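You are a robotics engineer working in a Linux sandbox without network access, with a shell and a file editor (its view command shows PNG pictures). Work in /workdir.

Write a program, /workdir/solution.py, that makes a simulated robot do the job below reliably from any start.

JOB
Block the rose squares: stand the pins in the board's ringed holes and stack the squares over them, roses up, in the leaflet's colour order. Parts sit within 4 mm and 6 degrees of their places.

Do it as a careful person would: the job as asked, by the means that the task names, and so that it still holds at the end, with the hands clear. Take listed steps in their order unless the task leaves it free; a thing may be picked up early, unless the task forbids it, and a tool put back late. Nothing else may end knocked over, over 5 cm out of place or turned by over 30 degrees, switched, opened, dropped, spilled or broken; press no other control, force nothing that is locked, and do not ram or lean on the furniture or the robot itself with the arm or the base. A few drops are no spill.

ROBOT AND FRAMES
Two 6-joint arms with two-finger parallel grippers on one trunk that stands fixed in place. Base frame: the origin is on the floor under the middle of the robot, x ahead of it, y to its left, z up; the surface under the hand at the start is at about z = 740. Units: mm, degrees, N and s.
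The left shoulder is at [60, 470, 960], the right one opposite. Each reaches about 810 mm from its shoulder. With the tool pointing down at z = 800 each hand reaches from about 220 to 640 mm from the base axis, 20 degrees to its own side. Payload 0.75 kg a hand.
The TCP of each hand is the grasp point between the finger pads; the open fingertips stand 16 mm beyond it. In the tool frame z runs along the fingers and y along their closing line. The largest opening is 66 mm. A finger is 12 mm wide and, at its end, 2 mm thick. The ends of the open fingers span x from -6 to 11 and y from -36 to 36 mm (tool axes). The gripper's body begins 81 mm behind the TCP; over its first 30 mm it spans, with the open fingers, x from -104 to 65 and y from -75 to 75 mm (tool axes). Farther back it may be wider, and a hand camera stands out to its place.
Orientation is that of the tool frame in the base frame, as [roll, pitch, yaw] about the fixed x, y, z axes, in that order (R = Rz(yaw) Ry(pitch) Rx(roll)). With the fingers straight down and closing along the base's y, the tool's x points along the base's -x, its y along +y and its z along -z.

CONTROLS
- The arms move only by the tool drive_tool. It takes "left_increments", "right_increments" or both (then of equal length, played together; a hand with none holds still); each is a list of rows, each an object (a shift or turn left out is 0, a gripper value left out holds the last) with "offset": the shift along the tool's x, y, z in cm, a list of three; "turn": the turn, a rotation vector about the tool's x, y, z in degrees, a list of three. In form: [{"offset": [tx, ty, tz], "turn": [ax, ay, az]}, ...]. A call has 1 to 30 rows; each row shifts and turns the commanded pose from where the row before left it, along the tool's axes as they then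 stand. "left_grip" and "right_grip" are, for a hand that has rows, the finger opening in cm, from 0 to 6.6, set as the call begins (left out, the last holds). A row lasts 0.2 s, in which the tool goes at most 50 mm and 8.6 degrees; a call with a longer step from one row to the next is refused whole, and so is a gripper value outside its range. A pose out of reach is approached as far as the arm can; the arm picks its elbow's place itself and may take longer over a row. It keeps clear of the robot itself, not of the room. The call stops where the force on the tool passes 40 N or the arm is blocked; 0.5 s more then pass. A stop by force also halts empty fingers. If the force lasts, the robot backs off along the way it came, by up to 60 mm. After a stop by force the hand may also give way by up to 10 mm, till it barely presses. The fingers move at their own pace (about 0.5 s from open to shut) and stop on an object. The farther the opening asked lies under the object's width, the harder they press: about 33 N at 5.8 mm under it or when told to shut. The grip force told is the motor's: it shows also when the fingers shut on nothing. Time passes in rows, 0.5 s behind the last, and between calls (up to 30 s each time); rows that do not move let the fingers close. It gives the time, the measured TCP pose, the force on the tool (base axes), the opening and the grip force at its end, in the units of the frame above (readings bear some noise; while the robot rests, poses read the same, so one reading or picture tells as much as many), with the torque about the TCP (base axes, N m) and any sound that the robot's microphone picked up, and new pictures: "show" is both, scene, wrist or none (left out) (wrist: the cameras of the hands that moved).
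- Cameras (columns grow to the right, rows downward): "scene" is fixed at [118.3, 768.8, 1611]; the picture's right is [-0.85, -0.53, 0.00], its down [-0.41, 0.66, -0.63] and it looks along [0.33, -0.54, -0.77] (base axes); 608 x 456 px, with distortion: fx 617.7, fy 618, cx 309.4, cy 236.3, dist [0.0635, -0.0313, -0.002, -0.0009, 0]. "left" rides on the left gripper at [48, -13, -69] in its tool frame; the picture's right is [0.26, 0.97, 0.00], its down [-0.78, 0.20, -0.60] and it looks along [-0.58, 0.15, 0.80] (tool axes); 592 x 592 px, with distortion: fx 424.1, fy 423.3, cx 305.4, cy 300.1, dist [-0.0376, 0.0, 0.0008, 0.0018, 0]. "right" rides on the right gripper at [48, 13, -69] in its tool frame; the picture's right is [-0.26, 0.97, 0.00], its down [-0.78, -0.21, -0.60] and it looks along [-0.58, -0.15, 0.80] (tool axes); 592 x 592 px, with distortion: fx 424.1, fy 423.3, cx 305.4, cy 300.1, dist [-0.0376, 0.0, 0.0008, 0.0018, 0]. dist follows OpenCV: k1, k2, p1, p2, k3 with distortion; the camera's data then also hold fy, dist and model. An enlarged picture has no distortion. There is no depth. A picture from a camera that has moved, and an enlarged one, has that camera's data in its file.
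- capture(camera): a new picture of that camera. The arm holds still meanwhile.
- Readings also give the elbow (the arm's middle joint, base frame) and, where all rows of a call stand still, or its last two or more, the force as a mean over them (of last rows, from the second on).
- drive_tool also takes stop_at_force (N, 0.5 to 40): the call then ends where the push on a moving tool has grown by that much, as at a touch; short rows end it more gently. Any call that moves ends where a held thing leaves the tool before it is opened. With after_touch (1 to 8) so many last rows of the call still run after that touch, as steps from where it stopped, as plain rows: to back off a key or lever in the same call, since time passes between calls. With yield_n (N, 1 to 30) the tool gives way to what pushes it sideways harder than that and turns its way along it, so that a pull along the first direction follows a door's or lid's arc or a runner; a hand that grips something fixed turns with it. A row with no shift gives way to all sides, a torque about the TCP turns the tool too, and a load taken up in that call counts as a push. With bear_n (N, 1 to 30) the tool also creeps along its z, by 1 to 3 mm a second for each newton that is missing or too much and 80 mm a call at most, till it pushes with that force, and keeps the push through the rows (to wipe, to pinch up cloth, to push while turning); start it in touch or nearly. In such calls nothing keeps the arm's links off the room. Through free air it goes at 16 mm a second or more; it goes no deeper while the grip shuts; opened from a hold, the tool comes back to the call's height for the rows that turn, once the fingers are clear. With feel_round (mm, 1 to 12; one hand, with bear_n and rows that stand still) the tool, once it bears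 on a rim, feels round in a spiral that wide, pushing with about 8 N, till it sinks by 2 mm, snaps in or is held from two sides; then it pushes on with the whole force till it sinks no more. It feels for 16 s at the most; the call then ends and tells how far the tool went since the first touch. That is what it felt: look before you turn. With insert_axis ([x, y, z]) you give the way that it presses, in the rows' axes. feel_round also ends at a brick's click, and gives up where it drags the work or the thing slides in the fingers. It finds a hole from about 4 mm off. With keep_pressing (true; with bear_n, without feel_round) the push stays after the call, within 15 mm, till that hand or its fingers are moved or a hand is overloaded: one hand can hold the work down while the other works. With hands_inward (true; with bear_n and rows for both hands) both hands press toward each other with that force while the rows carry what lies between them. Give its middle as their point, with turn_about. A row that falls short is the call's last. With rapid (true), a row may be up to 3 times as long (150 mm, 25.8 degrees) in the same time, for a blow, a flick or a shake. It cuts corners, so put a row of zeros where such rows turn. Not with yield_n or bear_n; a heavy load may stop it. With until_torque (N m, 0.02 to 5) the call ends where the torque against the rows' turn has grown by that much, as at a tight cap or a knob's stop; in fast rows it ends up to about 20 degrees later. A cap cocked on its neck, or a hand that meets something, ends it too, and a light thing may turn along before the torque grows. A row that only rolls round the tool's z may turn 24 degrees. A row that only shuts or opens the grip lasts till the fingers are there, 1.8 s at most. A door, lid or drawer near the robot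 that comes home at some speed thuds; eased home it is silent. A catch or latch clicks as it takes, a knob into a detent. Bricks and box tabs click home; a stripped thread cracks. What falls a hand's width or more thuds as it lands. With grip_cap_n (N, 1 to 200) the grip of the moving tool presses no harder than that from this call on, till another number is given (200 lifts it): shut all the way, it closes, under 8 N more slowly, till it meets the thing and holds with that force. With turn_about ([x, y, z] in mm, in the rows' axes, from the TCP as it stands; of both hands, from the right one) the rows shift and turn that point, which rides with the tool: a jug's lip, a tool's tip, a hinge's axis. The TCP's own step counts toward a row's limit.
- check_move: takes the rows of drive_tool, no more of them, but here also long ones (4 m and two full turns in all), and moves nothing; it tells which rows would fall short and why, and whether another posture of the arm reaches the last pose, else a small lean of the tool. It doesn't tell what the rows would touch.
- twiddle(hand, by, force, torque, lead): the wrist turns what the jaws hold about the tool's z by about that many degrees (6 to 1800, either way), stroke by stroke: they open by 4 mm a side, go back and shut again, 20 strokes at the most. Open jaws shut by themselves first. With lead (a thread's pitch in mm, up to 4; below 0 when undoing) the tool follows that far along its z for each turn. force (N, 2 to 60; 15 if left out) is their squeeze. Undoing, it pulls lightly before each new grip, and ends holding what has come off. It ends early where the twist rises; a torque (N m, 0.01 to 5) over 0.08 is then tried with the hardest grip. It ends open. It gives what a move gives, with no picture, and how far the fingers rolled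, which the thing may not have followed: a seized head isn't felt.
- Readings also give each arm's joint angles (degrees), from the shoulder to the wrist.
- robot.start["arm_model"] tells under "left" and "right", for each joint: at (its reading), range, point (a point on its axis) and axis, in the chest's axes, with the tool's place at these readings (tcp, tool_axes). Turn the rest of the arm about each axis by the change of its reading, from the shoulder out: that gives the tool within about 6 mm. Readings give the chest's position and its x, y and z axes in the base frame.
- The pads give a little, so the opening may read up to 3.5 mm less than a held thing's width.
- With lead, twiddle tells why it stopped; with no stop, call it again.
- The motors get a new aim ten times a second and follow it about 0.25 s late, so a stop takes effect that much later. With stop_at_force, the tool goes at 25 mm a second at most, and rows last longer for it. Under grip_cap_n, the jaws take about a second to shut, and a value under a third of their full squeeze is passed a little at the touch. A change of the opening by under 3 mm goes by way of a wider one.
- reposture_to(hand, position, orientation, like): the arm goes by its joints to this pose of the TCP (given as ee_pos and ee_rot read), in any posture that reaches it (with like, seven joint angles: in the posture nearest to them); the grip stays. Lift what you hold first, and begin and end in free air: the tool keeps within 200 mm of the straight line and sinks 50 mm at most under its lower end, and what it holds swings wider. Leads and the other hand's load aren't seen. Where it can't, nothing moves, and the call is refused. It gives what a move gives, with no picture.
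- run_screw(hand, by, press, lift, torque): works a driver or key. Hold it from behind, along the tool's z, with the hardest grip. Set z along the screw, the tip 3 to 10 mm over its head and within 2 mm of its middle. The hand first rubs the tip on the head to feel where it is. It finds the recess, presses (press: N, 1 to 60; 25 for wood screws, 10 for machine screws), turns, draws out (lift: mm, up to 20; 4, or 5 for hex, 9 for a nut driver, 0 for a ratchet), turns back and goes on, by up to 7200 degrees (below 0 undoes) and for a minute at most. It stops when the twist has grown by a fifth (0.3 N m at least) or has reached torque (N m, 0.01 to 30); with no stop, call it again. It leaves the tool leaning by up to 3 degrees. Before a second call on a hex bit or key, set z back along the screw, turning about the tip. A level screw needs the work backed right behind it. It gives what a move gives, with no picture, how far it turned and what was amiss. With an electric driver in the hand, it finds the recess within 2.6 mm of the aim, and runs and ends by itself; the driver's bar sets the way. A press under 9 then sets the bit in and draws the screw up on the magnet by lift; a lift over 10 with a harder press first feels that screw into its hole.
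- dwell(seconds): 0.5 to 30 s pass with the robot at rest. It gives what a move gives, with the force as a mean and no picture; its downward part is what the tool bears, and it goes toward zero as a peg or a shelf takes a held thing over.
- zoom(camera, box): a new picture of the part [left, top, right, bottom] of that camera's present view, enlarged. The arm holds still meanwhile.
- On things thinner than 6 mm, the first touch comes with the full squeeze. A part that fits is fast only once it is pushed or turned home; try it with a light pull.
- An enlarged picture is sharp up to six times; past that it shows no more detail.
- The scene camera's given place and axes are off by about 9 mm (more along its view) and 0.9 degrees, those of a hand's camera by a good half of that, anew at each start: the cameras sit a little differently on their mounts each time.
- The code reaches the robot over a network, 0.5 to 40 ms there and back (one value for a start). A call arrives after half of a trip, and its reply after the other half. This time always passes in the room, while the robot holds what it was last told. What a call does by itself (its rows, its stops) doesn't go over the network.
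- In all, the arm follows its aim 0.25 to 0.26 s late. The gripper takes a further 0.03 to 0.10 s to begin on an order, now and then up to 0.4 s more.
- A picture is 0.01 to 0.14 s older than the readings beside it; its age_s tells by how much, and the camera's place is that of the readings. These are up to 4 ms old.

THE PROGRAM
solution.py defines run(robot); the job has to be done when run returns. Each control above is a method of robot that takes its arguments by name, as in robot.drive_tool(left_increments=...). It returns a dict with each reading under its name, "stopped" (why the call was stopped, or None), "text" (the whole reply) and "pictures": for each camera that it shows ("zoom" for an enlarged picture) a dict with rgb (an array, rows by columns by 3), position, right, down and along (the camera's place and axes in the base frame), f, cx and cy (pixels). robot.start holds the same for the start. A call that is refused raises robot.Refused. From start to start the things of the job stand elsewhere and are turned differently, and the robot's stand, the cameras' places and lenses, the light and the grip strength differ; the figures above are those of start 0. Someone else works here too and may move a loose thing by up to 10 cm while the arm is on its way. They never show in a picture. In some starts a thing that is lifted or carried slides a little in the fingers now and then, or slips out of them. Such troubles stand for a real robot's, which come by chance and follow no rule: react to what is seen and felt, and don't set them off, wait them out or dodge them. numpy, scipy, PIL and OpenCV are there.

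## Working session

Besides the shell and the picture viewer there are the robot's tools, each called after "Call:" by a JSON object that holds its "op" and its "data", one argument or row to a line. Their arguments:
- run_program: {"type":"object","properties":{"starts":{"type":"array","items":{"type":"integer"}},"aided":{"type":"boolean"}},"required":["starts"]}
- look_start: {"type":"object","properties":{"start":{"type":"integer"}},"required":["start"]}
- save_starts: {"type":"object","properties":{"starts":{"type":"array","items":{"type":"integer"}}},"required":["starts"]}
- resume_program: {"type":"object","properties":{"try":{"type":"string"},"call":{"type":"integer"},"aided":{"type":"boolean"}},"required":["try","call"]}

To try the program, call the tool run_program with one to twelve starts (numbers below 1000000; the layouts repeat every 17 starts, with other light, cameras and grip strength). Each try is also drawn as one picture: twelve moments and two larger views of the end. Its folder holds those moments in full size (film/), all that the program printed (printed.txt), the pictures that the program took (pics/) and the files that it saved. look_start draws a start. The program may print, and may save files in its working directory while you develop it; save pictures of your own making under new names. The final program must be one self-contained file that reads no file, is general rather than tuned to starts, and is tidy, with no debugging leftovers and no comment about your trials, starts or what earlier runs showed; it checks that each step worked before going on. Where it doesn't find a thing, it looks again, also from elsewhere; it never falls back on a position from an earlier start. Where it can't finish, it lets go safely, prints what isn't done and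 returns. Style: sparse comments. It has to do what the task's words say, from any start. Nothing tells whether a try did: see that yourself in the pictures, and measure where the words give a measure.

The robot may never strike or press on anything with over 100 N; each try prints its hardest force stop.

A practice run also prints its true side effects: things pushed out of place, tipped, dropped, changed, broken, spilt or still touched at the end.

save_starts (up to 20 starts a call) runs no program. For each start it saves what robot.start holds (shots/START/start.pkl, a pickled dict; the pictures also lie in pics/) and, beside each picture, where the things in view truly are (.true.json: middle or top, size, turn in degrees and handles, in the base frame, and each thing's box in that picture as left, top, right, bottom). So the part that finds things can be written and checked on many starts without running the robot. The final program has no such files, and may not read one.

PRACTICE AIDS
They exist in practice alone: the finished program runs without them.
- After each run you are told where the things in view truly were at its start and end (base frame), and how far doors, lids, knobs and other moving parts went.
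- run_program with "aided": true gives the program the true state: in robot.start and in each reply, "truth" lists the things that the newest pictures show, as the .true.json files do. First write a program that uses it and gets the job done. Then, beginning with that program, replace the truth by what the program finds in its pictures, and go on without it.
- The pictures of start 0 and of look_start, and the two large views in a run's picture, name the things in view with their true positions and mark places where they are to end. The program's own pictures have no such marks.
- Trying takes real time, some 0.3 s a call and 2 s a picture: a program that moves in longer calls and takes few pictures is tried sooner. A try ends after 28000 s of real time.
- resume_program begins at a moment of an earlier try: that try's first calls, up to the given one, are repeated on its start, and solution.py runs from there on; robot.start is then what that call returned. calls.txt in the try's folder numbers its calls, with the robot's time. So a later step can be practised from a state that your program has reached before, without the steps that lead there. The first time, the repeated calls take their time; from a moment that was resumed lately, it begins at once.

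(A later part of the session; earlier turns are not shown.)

View /workdir/dev/t1.png

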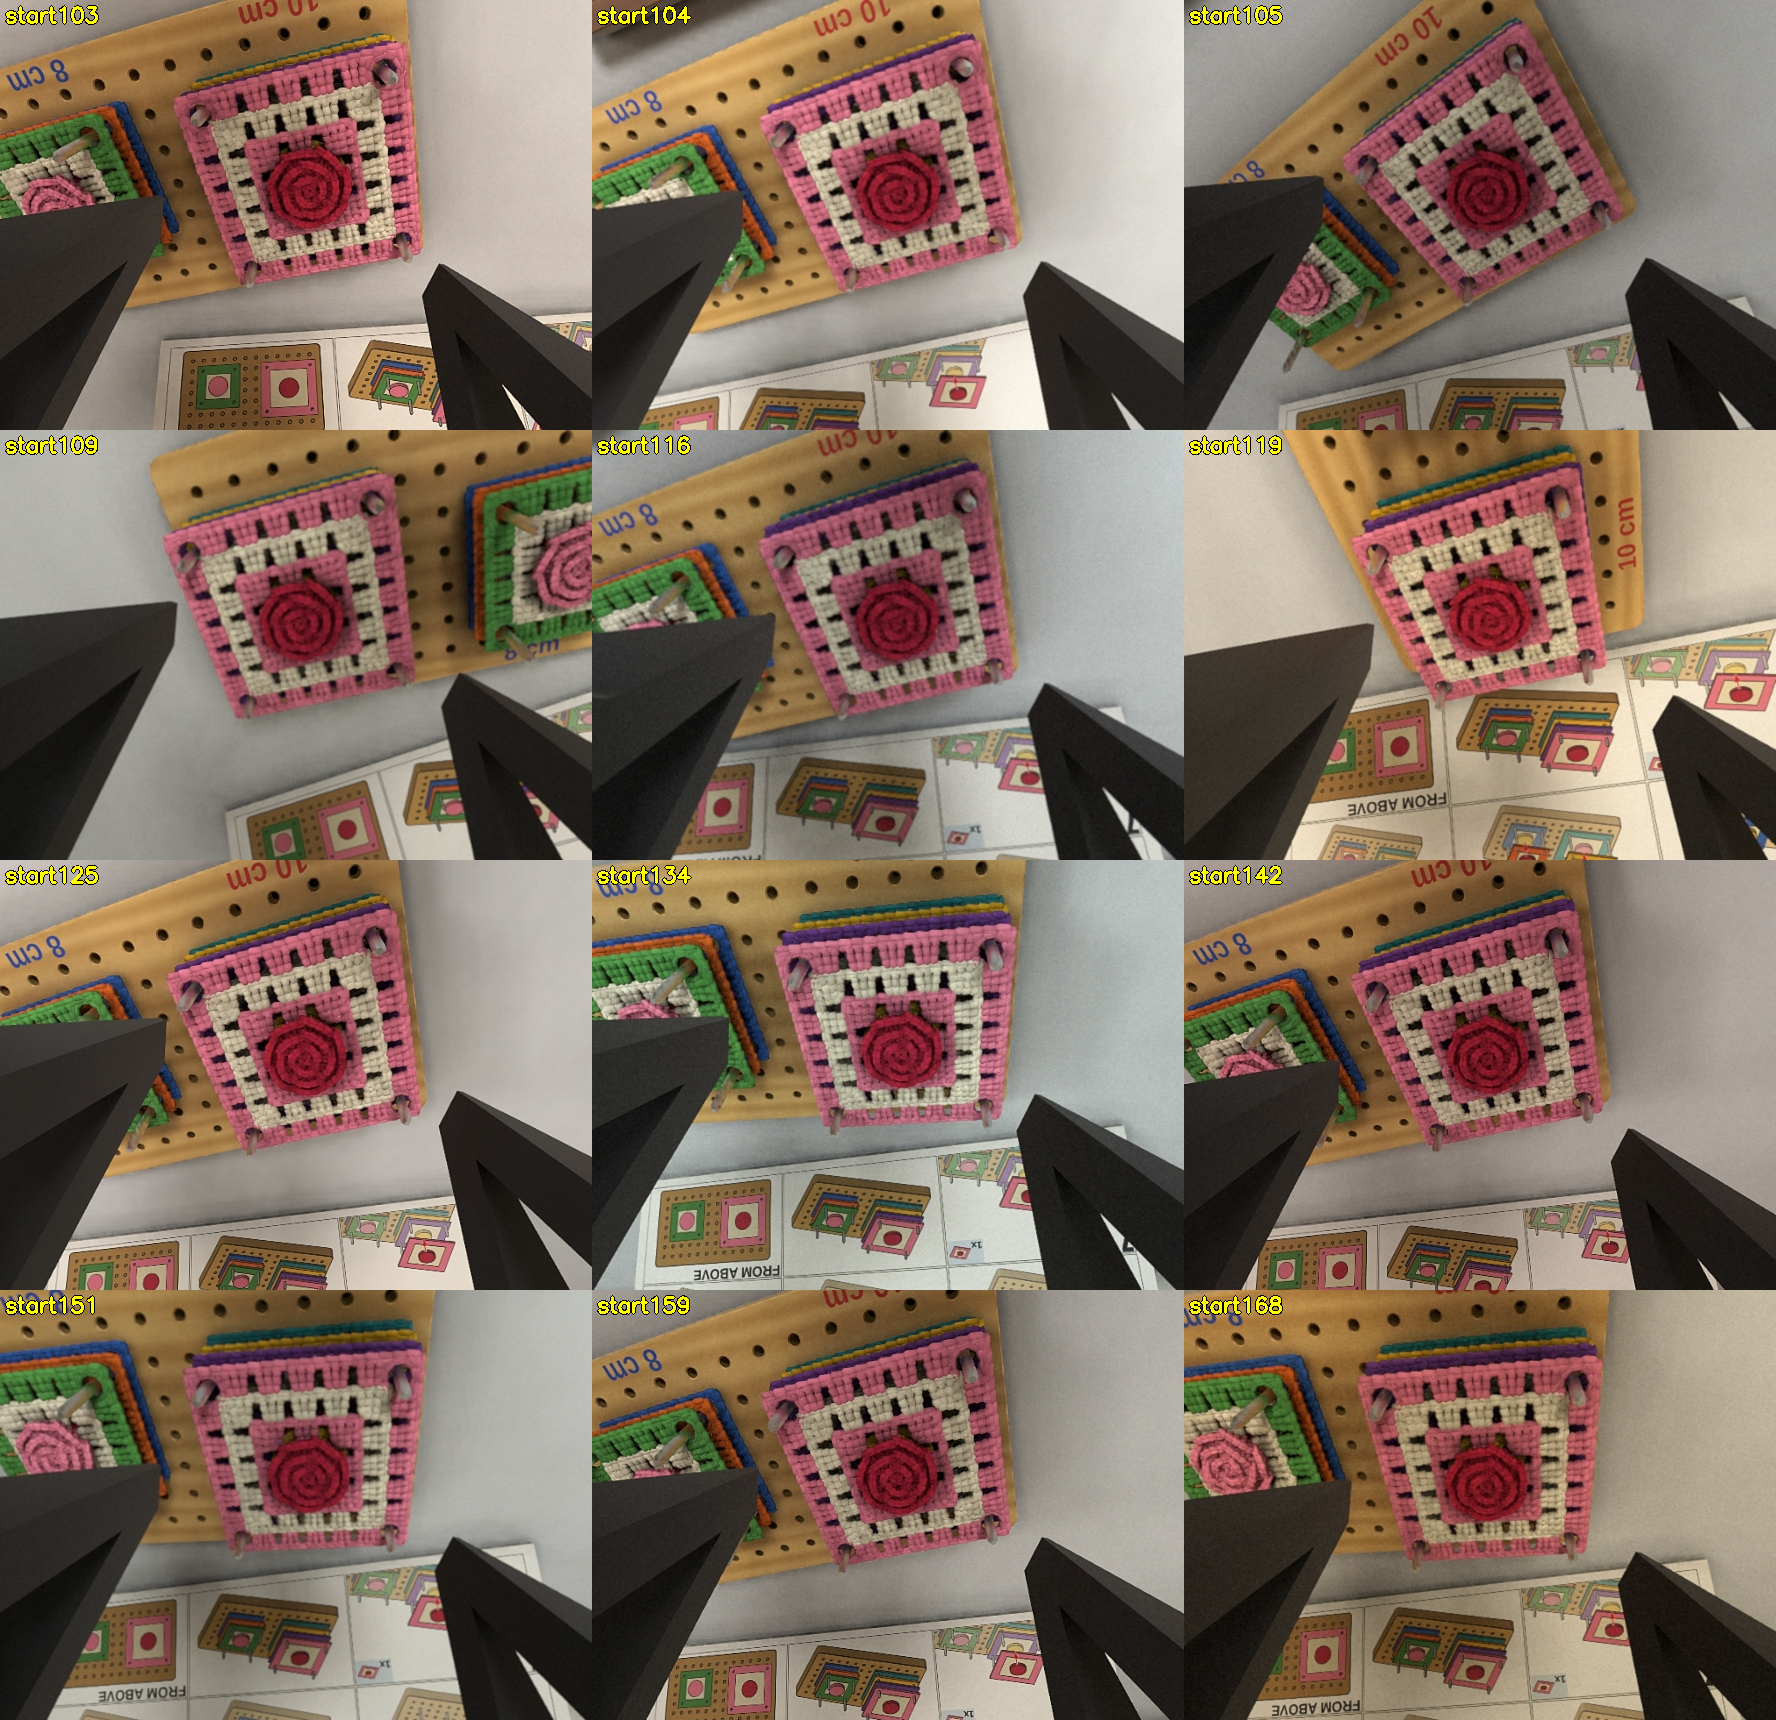

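View /workdir/dev/t2.png

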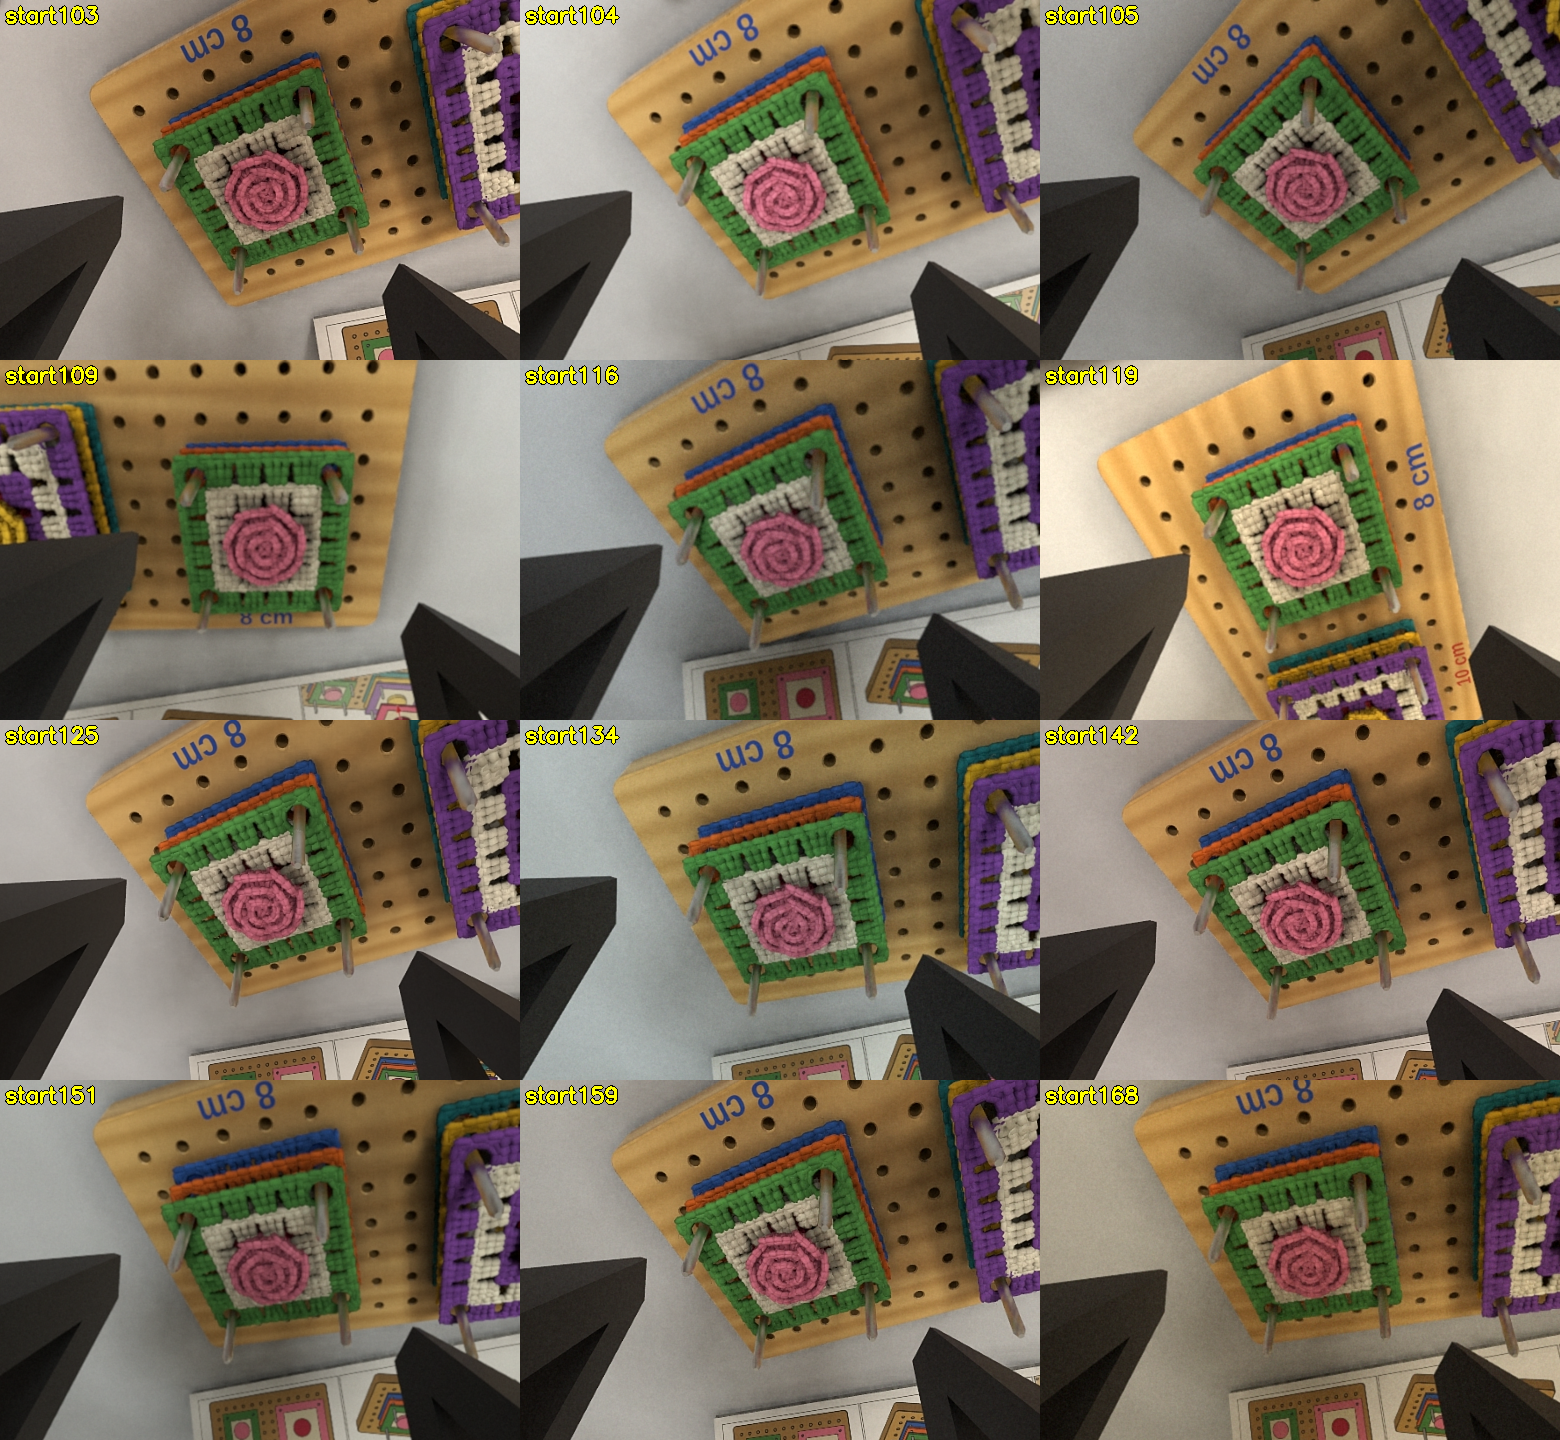

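```bash
cd /workdir; sed -n 1,520p solution.py
```

```text
"""Stand the pins in the blocking board and stack the rose squares over them."""
import contextlib
import functools
import itertools

import cv2
import numpy as np
from scipy.optimize import least_squares
from scipy.spatial.transform import Rotation

UP = np.array([0.0, 0.0, 1.0])
TABLE = 740.0
DECK = 25.0
PIN_LENGTH, PIN_RADIUS, HOLE_DEPTH = 85.0, 2.5, 18.3
STANDING = PIN_LENGTH - HOLE_DEPTH
PIN_TOP = TABLE + DECK + STANDING


# ---------------------------------------------------------------- geometry

def norm(v, axis=None):
    return np.linalg.norm(v, axis=axis)


def unit(v):
    return v / norm(v, -1)[..., None]


def turn(vector):
    return cv2.Rodrigues(np.radians(np.asarray(vector, float)))[0]


def turn_of(R):
    return Rotation.from_matrix(R[:3, :3]).as_rotvec(degrees=True)


def pose(R=np.eye(3), p=(0, 0, 0)):
    T = np.eye(4)
    T[:3, :3], T[:3, 3] = R, p
    return T


def flat_pose(x, y, z, yaw):
    return pose(turn([0, 0, yaw]), [x, y, z])


def nudge(six):
    return pose(turn(six[3:6]), six[:3])


def inverse(T):
    return pose(T[:3, :3].T, -T[:3, :3].T @ T[:3, 3])


def carry(T, points):
    return np.asarray(points, float) @ T[:3, :3].T + T[:3, 3]


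def shifted(T, by):
    return pose(T[:3, :3], T[:3, 3] + by)


def pivoted(T, point, vector):
    return pose(p=point) @ pose(turn(vector)) @ shifted(T, -point)


def circle(count):
    angles = np.arange(count) * 2 * np.pi / count
    return np.c_[np.cos(angles), np.sin(angles), 0 * angles]


def corners(x, y):
    return np.array([[-x, -y, 0], [-x, y, 0], [x, -y, 0], [x, y, 0]], float)


def bearing(v):
    return np.degrees(np.arctan2(v[1], v[0]))


def yaw_of(T):
    return bearing(T[:2, 0])


def lean_of(axis):
    return np.degrees(np.arccos(np.clip(axis[2] / norm(axis), -1, 1)))


def wrap(angle, period=360.0):
    return (angle + period / 2) % period - period / 2


def levelled(T):
    return flat_pose(*T[:3, 3], yaw_of(T))


def blend(A, B, share):
    R = turn(share * turn_of(B[:3, :3] @ A[:3, :3].T)) @ A[:3, :3]
    return pose(R, A[:3, 3] + share * (B[:3, 3] - A[:3, 3]))


def hand_axes(heading, tilt):
    """Fingers down, then swung by tilt towards the heading; the closing line stays level."""
    return turn([0, 0, heading]) @ turn([0, -tilt, 0]) @ np.diag([-1.0, 1.0, -1.0])


def heading_of(T):
    return bearing(T[:2, 1]) - 90


def hand_at(point, heading, tilt, pad):
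    R = hand_axes(heading, tilt)
    return pose(R, point - R @ pad)


def cheapest(options):
    """An option's first entry is its cost."""
    return min(options, key=lambda option: option[0])


class Trouble(Exception):
    pass


# ---------------------------------------------------------------- pictures

def white_of(rgb):
    pixels = rgb.reshape(-1, 3)[::7].astype(float)
    top = pixels.max(1)
    pixels = pixels[(top > 80) & (top < 250) & (pixels.min(1) > 0.7 * top)]
    return np.median(pixels / pixels.mean(1, keepdims=True), 0) if len(pixels) > 200 else np.ones(3)


def sample(image, pixels):
    pixels = np.clip(pixels, -1e4, 1e4).astype(np.float32)
    return cv2.remap(image, pixels[..., 0], pixels[..., 1], cv2.INTER_LINEAR, borderValue=0)


def chroma(rgb):
    r, g, b = np.moveaxis(np.log(rgb + 12), -1, 0)
    return np.stack([r - g, b - (r + g) / 2], -1)


class View:
    """A picture with its lens and the best known pose of its camera."""

    def __init__(self, picture, white=1.0):
        self.rgb = np.ascontiguousarray(picture["rgb"] / white, np.float32)
        self.open = np.ones(self.rgb.shape[:2], np.float32)
        u, _, vt = np.linalg.svd(np.array([picture["right"], picture["down"], picture["along"]], float).T)
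        self.pose = pose(u @ vt, picture["position"])
        self.K = np.array([[picture["f"], 0, picture["cx"]],
                           [0, picture.get("fy", picture["f"]), picture["cy"]], [0, 0, 1.0]])
        self.dist = np.array(picture.get("dist", np.zeros(5)), float)

    @property
    def eye(self):
        return self.pose[:3, 3]

    def project(self, local):
        z = np.maximum(local[..., 2], 1e-3)
        x, y = local[..., 0] / z, local[..., 1] / z
        k1, k2, p1, p2, k3 = self.dist
        r = np.minimum(x * x + y * y, 1.5)
        gain = 1 + r * (k1 + r * (k2 + r * k3))
        u = x * gain + 2 * p1 * x * y + p2 * (r + 2 * x * x)
        v = y * gain + p1 * (r + 2 * y * y) + 2 * p2 * x * y
        return np.stack([self.K[0, 0] * u + self.K[0, 2], self.K[1, 1] * v + self.K[1, 2]], -1)

    def pixels(self, points):
        return self.project(carry(inverse(self.pose), points))

    def pale(self):
        """1 where the picture is as light and colourless as the table."""
        top = self.rgb.max(2)
        return ((self.rgb.min(2) > 0.7 * top) & (top > 0.4 * np.percentile(top, 85))).astype(np.float32)

    def cover(self, points):
        """Mark what a convex body hides."""
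        local = carry(inverse(self.pose), points)
        if (local[:, 2] > 5).any():
            hull = cv2.convexHull(self.project(local[local[:, 2] > 5]).astype(np.int32))
            cv2.fillConvexPoly(self.open, hull, 0)
            cv2.polylines(self.open, [hull], True, 0, int(self.K[0, 0] / 60))

    def plan(self, frame, half, scale, image=None):
        """The picture laid flat on the xy plane of a frame, at scale pixels a millimetre."""
        xs, ys = (np.arange(-h * scale, h * scale + 1) / scale for h in half)
        T = inverse(self.pose) @ frame
        local = xs[None, :, None] * T[:3, 0] + ys[:, None, None] * T[:3, 1] + T[:3, 3]
        return sample(self.rgb if image is None else image, self.project(local))

    def locate(self, points, pixels, guess):
        """The pose of a thing whose points lie at these pixels."""
        T = inverse(self.pose) @ guess
        r, t = cv2.solvePnPRefineLM(np.ascontiguousarray(points), np.ascontiguousarray(pixels), self.K,
                                    self.dist, cv2.Rodrigues(T[:3, :3])[0], T[:3, 3:].copy())
        return self.pose @ pose(cv2.Rodrigues(r)[0], t.ravel())


# ---------------------------------------------------------------- flat things

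class Slab:
    """A rectangular thing of one colour. Its frame lies at the middle of its underside."""

    def __init__(self, name, half, thickness, hue, saturation, band=None, eyelets=(), dark=False):
        self.name, self.half, self.thickness = name, np.array(half, float), thickness
        self.hue, self.saturation, self.band, self.dark = hue, saturation, band, dark
        self.period = 90 if half[0] == half[1] else 180
        points, normals = [], []
        for k, sign in itertools.product((0, 1), (-1, 1)):
            out, along = sign * np.eye(3)[k], np.eye(3)[1 - k]
            for s in np.linspace(-1, 1, 30) * (half[1 - k] - 7):
                points.append(out * half[k] + s * along)
                normals.append(out)
        for eyelet, out in itertools.product(eyelets, circle(12)):
            points.append(eyelet - EYELET * out)
            normals.append(out)
        self.points, self.normals = np.array(points), np.array(normals)
        self.pose, self.upset = None, False

    def likeness(self, view):
        """1 where the picture has this thing's colour, -1 where it has not."""
        hue, saturation, _ = cv2.split(cv2.cvtColor(cv2.GaussianBlur(view.rgb, (0, 0), 0.8) + 6, cv2.COLOR_RGB2HSV))
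        (hue_from, hue_to), (low, high) = self.hue, self.saturation
        inside = np.minimum(((hue_to - hue_from) / 2 - abs(wrap(hue - (hue_from + hue_to) / 2))) / 2,
                            np.minimum(saturation - low, high - saturation) / 0.04)
        return np.clip(inside, -1, 1).astype(np.float32)

    def spot(self, view, around, half, height=0):
        """Search a region at a height over the table: the best match (0 to 1) and its pose."""
        scale, half = 0.4, np.ceil(np.array(half) / 5) * 5
        frame = pose(p=[*around[:2], TABLE + height + 0.7 * self.thickness])
        plan = view.plan(frame, half, scale, self.likeness(view) * view.open)
        reach = int((norm(self.half) + 30) * scale)
        pale = 0.5 + cv2.blur(view.plan(frame, half, scale, (view.pale() - 0.5) * view.open), (2 * reach, 2 * reach))
        y, x = np.mgrid[-reach:reach + 1, -reach:reach + 1] / scale
        best = (-1, None)
        for yaw in np.arange(0, self.period, 5 if self.band is None else 7.5):
            local = np.stack([x, y], -1) @ turn([0, 0, yaw])[:2, :2]
            beyond = (abs(local) - self.half).max(-1)
            own = (beyond < 0) & (beyond > -(self.band or 25))
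            other = (beyond > 2 + self.thickness / 4) & (beyond < 10 + self.thickness / 2)
            if self.band:
                other |= (beyond < -self.band - 3) & (beyond > -self.band - 10)
            match = cv2.filter2D(plan, -1, own / own.sum() - other / other.sum(), borderType=cv2.BORDER_CONSTANT)
            _, score, _, at = cv2.minMaxLoc(match * np.minimum(pale + 0.3, 1))
            if score / 2 > best[0]:
                best = (score / 2, flat_pose(*(frame[:2, 3] + np.array(at) / scale - half), TABLE + height, yaw))
        return best

    def match(self, view, T):
        """From 0 to 1: how much more of this thing's colour shows just inside its outline than outside."""
        rim, normals = self.points[:120] + self.thickness * UP, self.normals[:120]
        far = np.einsum("ij,ij->i", carry(inverse(T), view.eye) - rim, normals) < 0
        outside = rim + 5 * normals - np.outer(~far, self.thickness * UP)
        pixels = view.pixels(carry(T, np.array([rim - 5 * normals, outside])))
        seen = sample(view.open, pixels).min(0) > 0.99
        inner, outer = sample(self.likeness(view), pixels)[:, seen]
        return (inner - outer).sum() / 2 / max(seen.sum(), 10)

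    def gaps(self, half, centres, yaw):
        """The gaps between this thing and a rectangle laid at each of some places."""
        own, other = self.pose[:2, :2], turn([0, 0, yaw])[:2, :2]
        axes = np.c_[own, other]
        extent = self.half @ abs(own.T @ axes) + half @ abs(other.T @ axes)
        return (abs((centres - self.pose[:2, 3]) @ axes) - extent).max(1)

    def distance(self, point):
        return self.gaps(np.zeros(2), point[None, :2], 0)[0]

    def edges(self, view, T, reach, colour):
        """Where the outline truly lies, within reach of where a pose puts it."""
        eye = carry(inverse(T), view.eye)
        near = np.einsum("ij,ij->i", eye - self.points, self.normals) > 0
        points = self.points + np.where(near, 0, self.thickness)[:, None] * UP
        step = max(0.2, reach / 15)
        offsets, width = np.arange(-23, 24) * step, 8
        pixels = view.pixels(carry(T, points[:, None] + offsets[:, None] * self.normals[:, None]))
        seen = sample(view.open, pixels) > 0.99
        gap = norm(chroma(sample(view.rgb, pixels)) - colour, -1)
        sums = np.pad(np.cumsum(np.minimum(gap, 0.45), 1), ((0, 0), (1, 0)))
        inner, outer = (sums[:, width:-width] - sums[:, :-2 * width]), (sums[:, 2 * width:] - sums[:, width:-width])
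        rows, at = np.arange(len(points)), (outer - inner).argmax(1)
        window = at[:, None] + np.arange(2 * width)
        profile = gap[rows[:, None], window]
        low, high = np.median(profile[:, :5], 1), np.median(profile[:, -4:], 1)
        # A dark block's shaded side is not reliably told from its shadow, so only its far edges count.
        seen[near] &= not self.dark
        good = seen[rows[:, None], window].all(1) & (high - low > 0.15) & (low < 0.36) & (at > 0) & (at < 31)
        share = np.clip((high[:, None] - profile) / np.maximum(high - low, 0.01)[:, None], 0, 1)
        found = offsets[at] + (share.sum(1) - 0.5) * step
        places = carry(T, points + found[:, None] * self.normals)
        return points[good], self.normals[good], places[good], seen[:, 15:32].all(1).sum()

    def refine(self, view, guess, spread, reaches):
        """Fit the outline, keeping to about spread (mm and degrees) of the guess: the share that fits, and the pose."""
        likeness, x, T = self.likeness(view) * view.open, np.zeros(6), guess
        pixel = norm(T[:3, 3] - view.eye) / view.K[0, 0]
        for reach in np.maximum(reaches, 3.2 * pixel):
            inside = view.pixels(carry(T, self.points - 6 * self.normals + self.thickness * UP))[None]
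            own = sample(likeness, inside) > 0
            if own.sum() < 12:
                return 0, None
            colour = np.median(chroma(sample(view.rgb, inside))[own], 0)
            points, normals, places, seen = self.edges(view, T, reach, colour)
            if len(points) < 20:
                return 0, None
            planes = np.cross(places - view.eye, np.cross(UP, normals) @ T[:3, :3].T)
            planes /= norm(planes, 1)[:, None]

            def misfit(x):
                return np.einsum("ij,ij->i", carry(guess @ nudge(x), points) - view.eye, planes)

            for _ in range(5):
                error = misfit(x)
                J = np.array([misfit(x + 0.01 * e) - error for e in np.eye(6)]).T / 0.01
                weights = 0.5 / (1 + (error / (0.25 * reach)) ** 2) ** 2
                A = J.T @ (J * weights[:, None]) + np.diag(np.power(spread, -2.0))
                x -= np.linalg.solve(A, J.T @ (weights * error) + x / np.square(spread))
            T = guess @ nudge(x)
        fitting = abs(misfit(x)) < 0.7 + 1.5 * pixel
        sure = np.sqrt(np.diag(np.linalg.inv(A)))[[0, 1, 5]].max() < 1.5 + 2.2 * pixel
        return sure * fitting.sum() / max(seen, 50), T

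    def fit(self, view, guesses, spread, reaches=(6, 3, 2), least=0.4):
        """The pose that the outline gives from some guesses, or None. A later guess has to do clearly better."""
        best = None
        for guess in guesses:
            score, T = self.refine(view, guess, spread, reaches)
            if score > least:
                best, least = T, score + 0.08
            if score > 0.75:
                break
        return best

    def face(self, view, T):
        """1 if the thing shows at this pose, else 0. Dark wood has to stand out all round, unlike the floor."""
        seen = sample(view.open, view.pixels(carry(T, self.points))[None]).mean()
        return int(not self.dark or seen > 0.55 and self.match(view, T) > 0.6)


class Square(Slab):
    """Its pose is that of its cloth, with z towards the side that shows; it is upset if that is the back."""

    def __init__(self, colour, size, hue, saturation):
        half, band = {"large": (50.0, 12.5), "small": (40.0, 15.0)}[size]
        self.size, self.eyelets = size, corners(half - 10, half - 10)
        super().__init__(colour + " square", (half, half), 3.0, hue, saturation, band, self.eyelets)

    def face(self, view, T):
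        """1 if a rose shows at this pose, -1 if just its back does, and 0 if neither."""
        frame, radius = T @ pose(p=7 * UP), np.hypot(*np.mgrid[-28:29, -28:29])
        colours, seen = chroma(view.plan(frame, (28, 28), 1)), view.plan(frame, (28, 28), 1, view.open) > 0.99
        rose = np.median(colours[radius < 5], 0)
        if seen[radius < 20].mean() < 0.9 or rose[0] < 0.15 or norm(rose) < 0.4:
            return 0
        along, across = colours @ rose / (rose @ rose), colours @ [-rose[1], rose[0]] / (rose @ rose)
        return 1 if ((along > 0.65) & (abs(across) < 0.35) & (radius < 28)).sum() > 900 else -1

    def glimpses(self, view):
        """Poses, however tilted, that explain the largest patches of this colour."""
        mask = cv2.morphologyEx(np.uint8(self.likeness(view) * view.open > 0), cv2.MORPH_CLOSE, np.ones((7, 7)))
        patches, _ = cv2.findContours(mask, cv2.RETR_EXTERNAL, cv2.CHAIN_APPROX_SIMPLE)
        outline = corners(*self.half)[[0, 1, 3, 2]]
        for hull in sorted(map(cv2.convexHull, patches), key=cv2.contourArea, reverse=True)[:4]:
            if len(hull) > 4 and cv2.contourArea(hull) > 800:
                quad = cv2.approxPolyN(hull, 4).reshape(-1, 2).astype(float)
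                found = cv2.solvePnPGeneric(outline, quad, view.K, view.dist, flags=cv2.SOLVEPNP_IPPE)
                for r, t in zip(*found[1:3]):
                    T = view.pose @ pose(cv2.Rodrigues(r)[0], t.ravel())
                    if TABLE - 25 < T[2, 3] < PIN_TOP + 50:
                        yield T if carry(inverse(T), view.eye)[2] > 0 else T @ pose(turn([180, 0, 0]))

    def has_band(self, point, way):
        """Whether a stripe through a point may be just one of its own bands."""
        return self.distance(point) < 5 and abs(wrap(bearing(way) - yaw_of(self.pose), 90)) < 10

    def height(self):
        """Of its lowest point, over the table."""
        rose = 16 * circle(12) + (self.thickness - ROSE_TOP if self.upset else ROSE_TOP) * UP
        return carry(self.pose, np.vstack([corners(*self.half), rose]))[:, 2].min() - TABLE

    def lies_well(self):
        return not self.upset and is_flat(self.pose)


def is_flat(T):
    return lean_of(T[:3, 2]) < 5 and T[2, 3] < TABLE + 6


def leaflet_order():
    return [Square("teal", "large", (165, 200), (0.25, 2)), Square("blue", "small", (205, 240), (0.3, 2)),
            Square("yellow", "large", (37, 58), (0.45, 2)), Square("orange", "small", (10, 30), (0.55, 2)),
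            Square("purple", "large", (258, 298), (0.25, 2)), Square("green", "small", (90, 135), (0.25, 2)),
            Square("pink", "large", (325, 358), (0.22, 0.62))]


def make_board():
    return Slab("board", (130, 80), DECK, (28, 44), (0.35, 0.75))


def make_holder():
    return Slab("pin block", (80, 33), DECK, (2, 29), (0.2, 0.66), dark=True)


def make_place(half, T):
    place = Slab("place", half, 0, None, None)
    place.pose = T
    return place


EYELET, ROSE_TOP = 4.6, 15.0
SLOTS = np.array([[x, y, DECK] for x in (-60, -20, 20, 60) for y in (-18, 18)])


# ---------------------------------------------------------------- the board's holes

HOLES = np.array([[x, y, DECK] for x in range(-110, 111, 20) for y in range(-60, 61, 20)])
RINGS = {"large": corners(40, 40) + [-70, 0, DECK], "small": corners(30, 30) + [60, -10, DECK]}
RINGED = np.vstack(list(RINGS.values()))
CHAMFER = 0.7


def hole_pixels(view, board, window):
    scale, deck = 3, board @ pose(p=DECK * UP)
    plan, seen = view.plan(deck, (130, 80), scale), view.plan(deck, (130, 80), scale, view.open)
    grey = np.log(plan[..., 0] + plan[..., 1] + 8)
    radius = np.hypot(*np.mgrid[-15:16, -15:16]) / scale
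    core, rim = (radius < 2.6).astype(np.float32), ((radius > 3.2) & (radius < 4.4)).astype(np.float32)
    darkness = cv2.filter2D(grey, -1, rim / rim.sum() - core / core.sum())
    spokes, radii = circle(16)[:, :2], np.arange(1.2, 4.6, 0.1)
    w, points, places = int(window * scale), [], []
    for hole in HOLES:
        j, i = ((hole[:2] + [130, 80]) * scale).astype(int)
        patch = darkness[i - w:i + w + 1, j - w:j + w + 1]
        di, dj = np.unravel_index(patch.argmax(), patch.shape)
        if patch[di, dj] < 0.17 or min(di, dj) == 0 or max(di, dj) == 2 * w or seen[i, j] < 1:
            continue
        middle = np.array([j + dj - w, i + di - w])
        profile = sample(grey, middle + scale * spokes[:, None] * radii[None, :, None])
        around = profile[:, -6:].mean(1)
        red, green, blue = plan[middle[1] - 14:middle[1] + 15, middle[0] - 14:middle[0] + 15].mean((0, 1))
        if np.ptp(around) > 0.45 or blue > 0.75 * red or not 0.6 * red < green < 0.95 * red:
            continue
        rise = np.maximum(np.diff(np.exp(profile - around[:, None]), axis=1), 0) ** 3
        edge = rise @ (radii[:-1] + 0.05) / (rise.sum(1) + 1e-12)
        points.append(hole - CHAMFER * UP)
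        places.append([*(middle / scale - [130, 80] + spokes.T @ edge / 8), 0])
    return np.array(points), view.pixels(carry(deck, np.reshape(places, (-1, 3))))


def track_board(view, board):
    """Fit the grid of holes from a guess good to a few millimetres: (pose, points, pixels) or None."""
    for window in (6, 2.5, 1.5):
        points, pixels = hole_pixels(view, board, window)
        for _ in range(3):
            if len(points) < 10 or np.linalg.svd(points - points.mean(0))[1][1] < 30:
                return None
            board = view.locate(points, pixels, board)
            error = norm(view.pixels(carry(board, points)) - pixels, 1)
            good = error < max(2.5 * np.median(error), 0.5)
            points, pixels = points[good], pixels[good]
    millimetres = np.median(error) * norm(board[:3, 3] - view.eye) / view.K[0, 0]
    fits = len(points) > 24 and millimetres < 0.45 and lean_of(board[:3, 2]) < 12
    return (board, points, pixels) if fits and rings_seen(view, board) >= 3 else None


def trim_board(view, board):
    """Correct a nearly right pose of the board by the holes in view, however few: the pose, or None."""
    x = np.zeros(4)

    def misses(x):
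        return view.pixels(carry(board @ flat_pose(*x), points)) - pixels

    for window in (6, 2):
        points, pixels = hole_pixels(view, board @ flat_pose(*x), window)
        if not len(points):
            return None
        x = least_squares(lambda x: np.r_[misses(x).ravel(), x / [12, 12, 3, 1.5]], x,
                          loss="soft_l1", f_scale=0.5, max_nfev=20).x
    needed = max(3 if norm(x[:2]) > 3 else 1, 0.6 * len(points))
    return board @ flat_pose(*x) if (norm(misses(x), 1) < 1.5).sum() >= needed else None


def rings_seen(view, board, holes=RINGED):
    """How many of the red and blue rings show where they belong."""
    ring, wood = (view.pixels(carry(board, holes[:, None] + radius * circle(16))) for radius in (6.3, 10))
    redder, bluer = np.moveaxis(chroma(sample(view.rgb, ring)) - chroma(sample(view.rgb, wood)), -1, 0)
    seen = sample(view.open, wood) > 0.99
    shows = seen & np.where(holes[:, :1] < 0, redder > 0.25, bluer > 0.5)
    return (shows.sum(1) >= np.maximum(0.4 * seen.sum(1), 2)).sum()


def find_bare_board(view, slab, guess):
    """As track_board, but from a rough place. To an uncalibrated arm the board may seem higher or lower than it is."""
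    found = track_board(view, guess)
    for height in (0, 25, 50, -25):
        if not found:
            guesses = slab.spot(view, guess[:3, 3], (260, 260), height)[1:]
            outline = slab.fit(view, guesses, (20, 20, 15, 4, 4, 10), (15, 10, 6, 4))
            if outline is not None:
                found = track_board(view, outline) or track_board(view, outline @ flat_pose(0, 0, 0, 180))
    return found


# ---------------------------------------------------------------- pins in pictures

@functools.lru_cache(8)
def grain(view):
    """The way the edges run, in doubled angles. Steel mirrors its surroundings, so faint edges count too."""
    smooth = cv2.GaussianBlur(np.log(view.rgb + 25), (0, 0), 1.0)
    slope = cv2.Sobel(smooth, -1, 1, 0) / 8 + 1j * cv2.Sobel(smooth, -1, 0, 1) / 8
    field = view.open * (slope ** 2).sum(2) / ((abs(slope) ** 2).sum(2) + 0.02 ** 2)
    return np.dstack([field.real, field.imag]).astype(np.float32)


def pin_scores(view, end, base, ends, bare):
    """How well a pin's pointed end and its shaft show, for each place of the end; with their shares in view."""
    axis = (end - base) / norm(end - base)
    ring = circle(36)[:, :2] @ np.linalg.svd(axis[None])[2][1:]
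```

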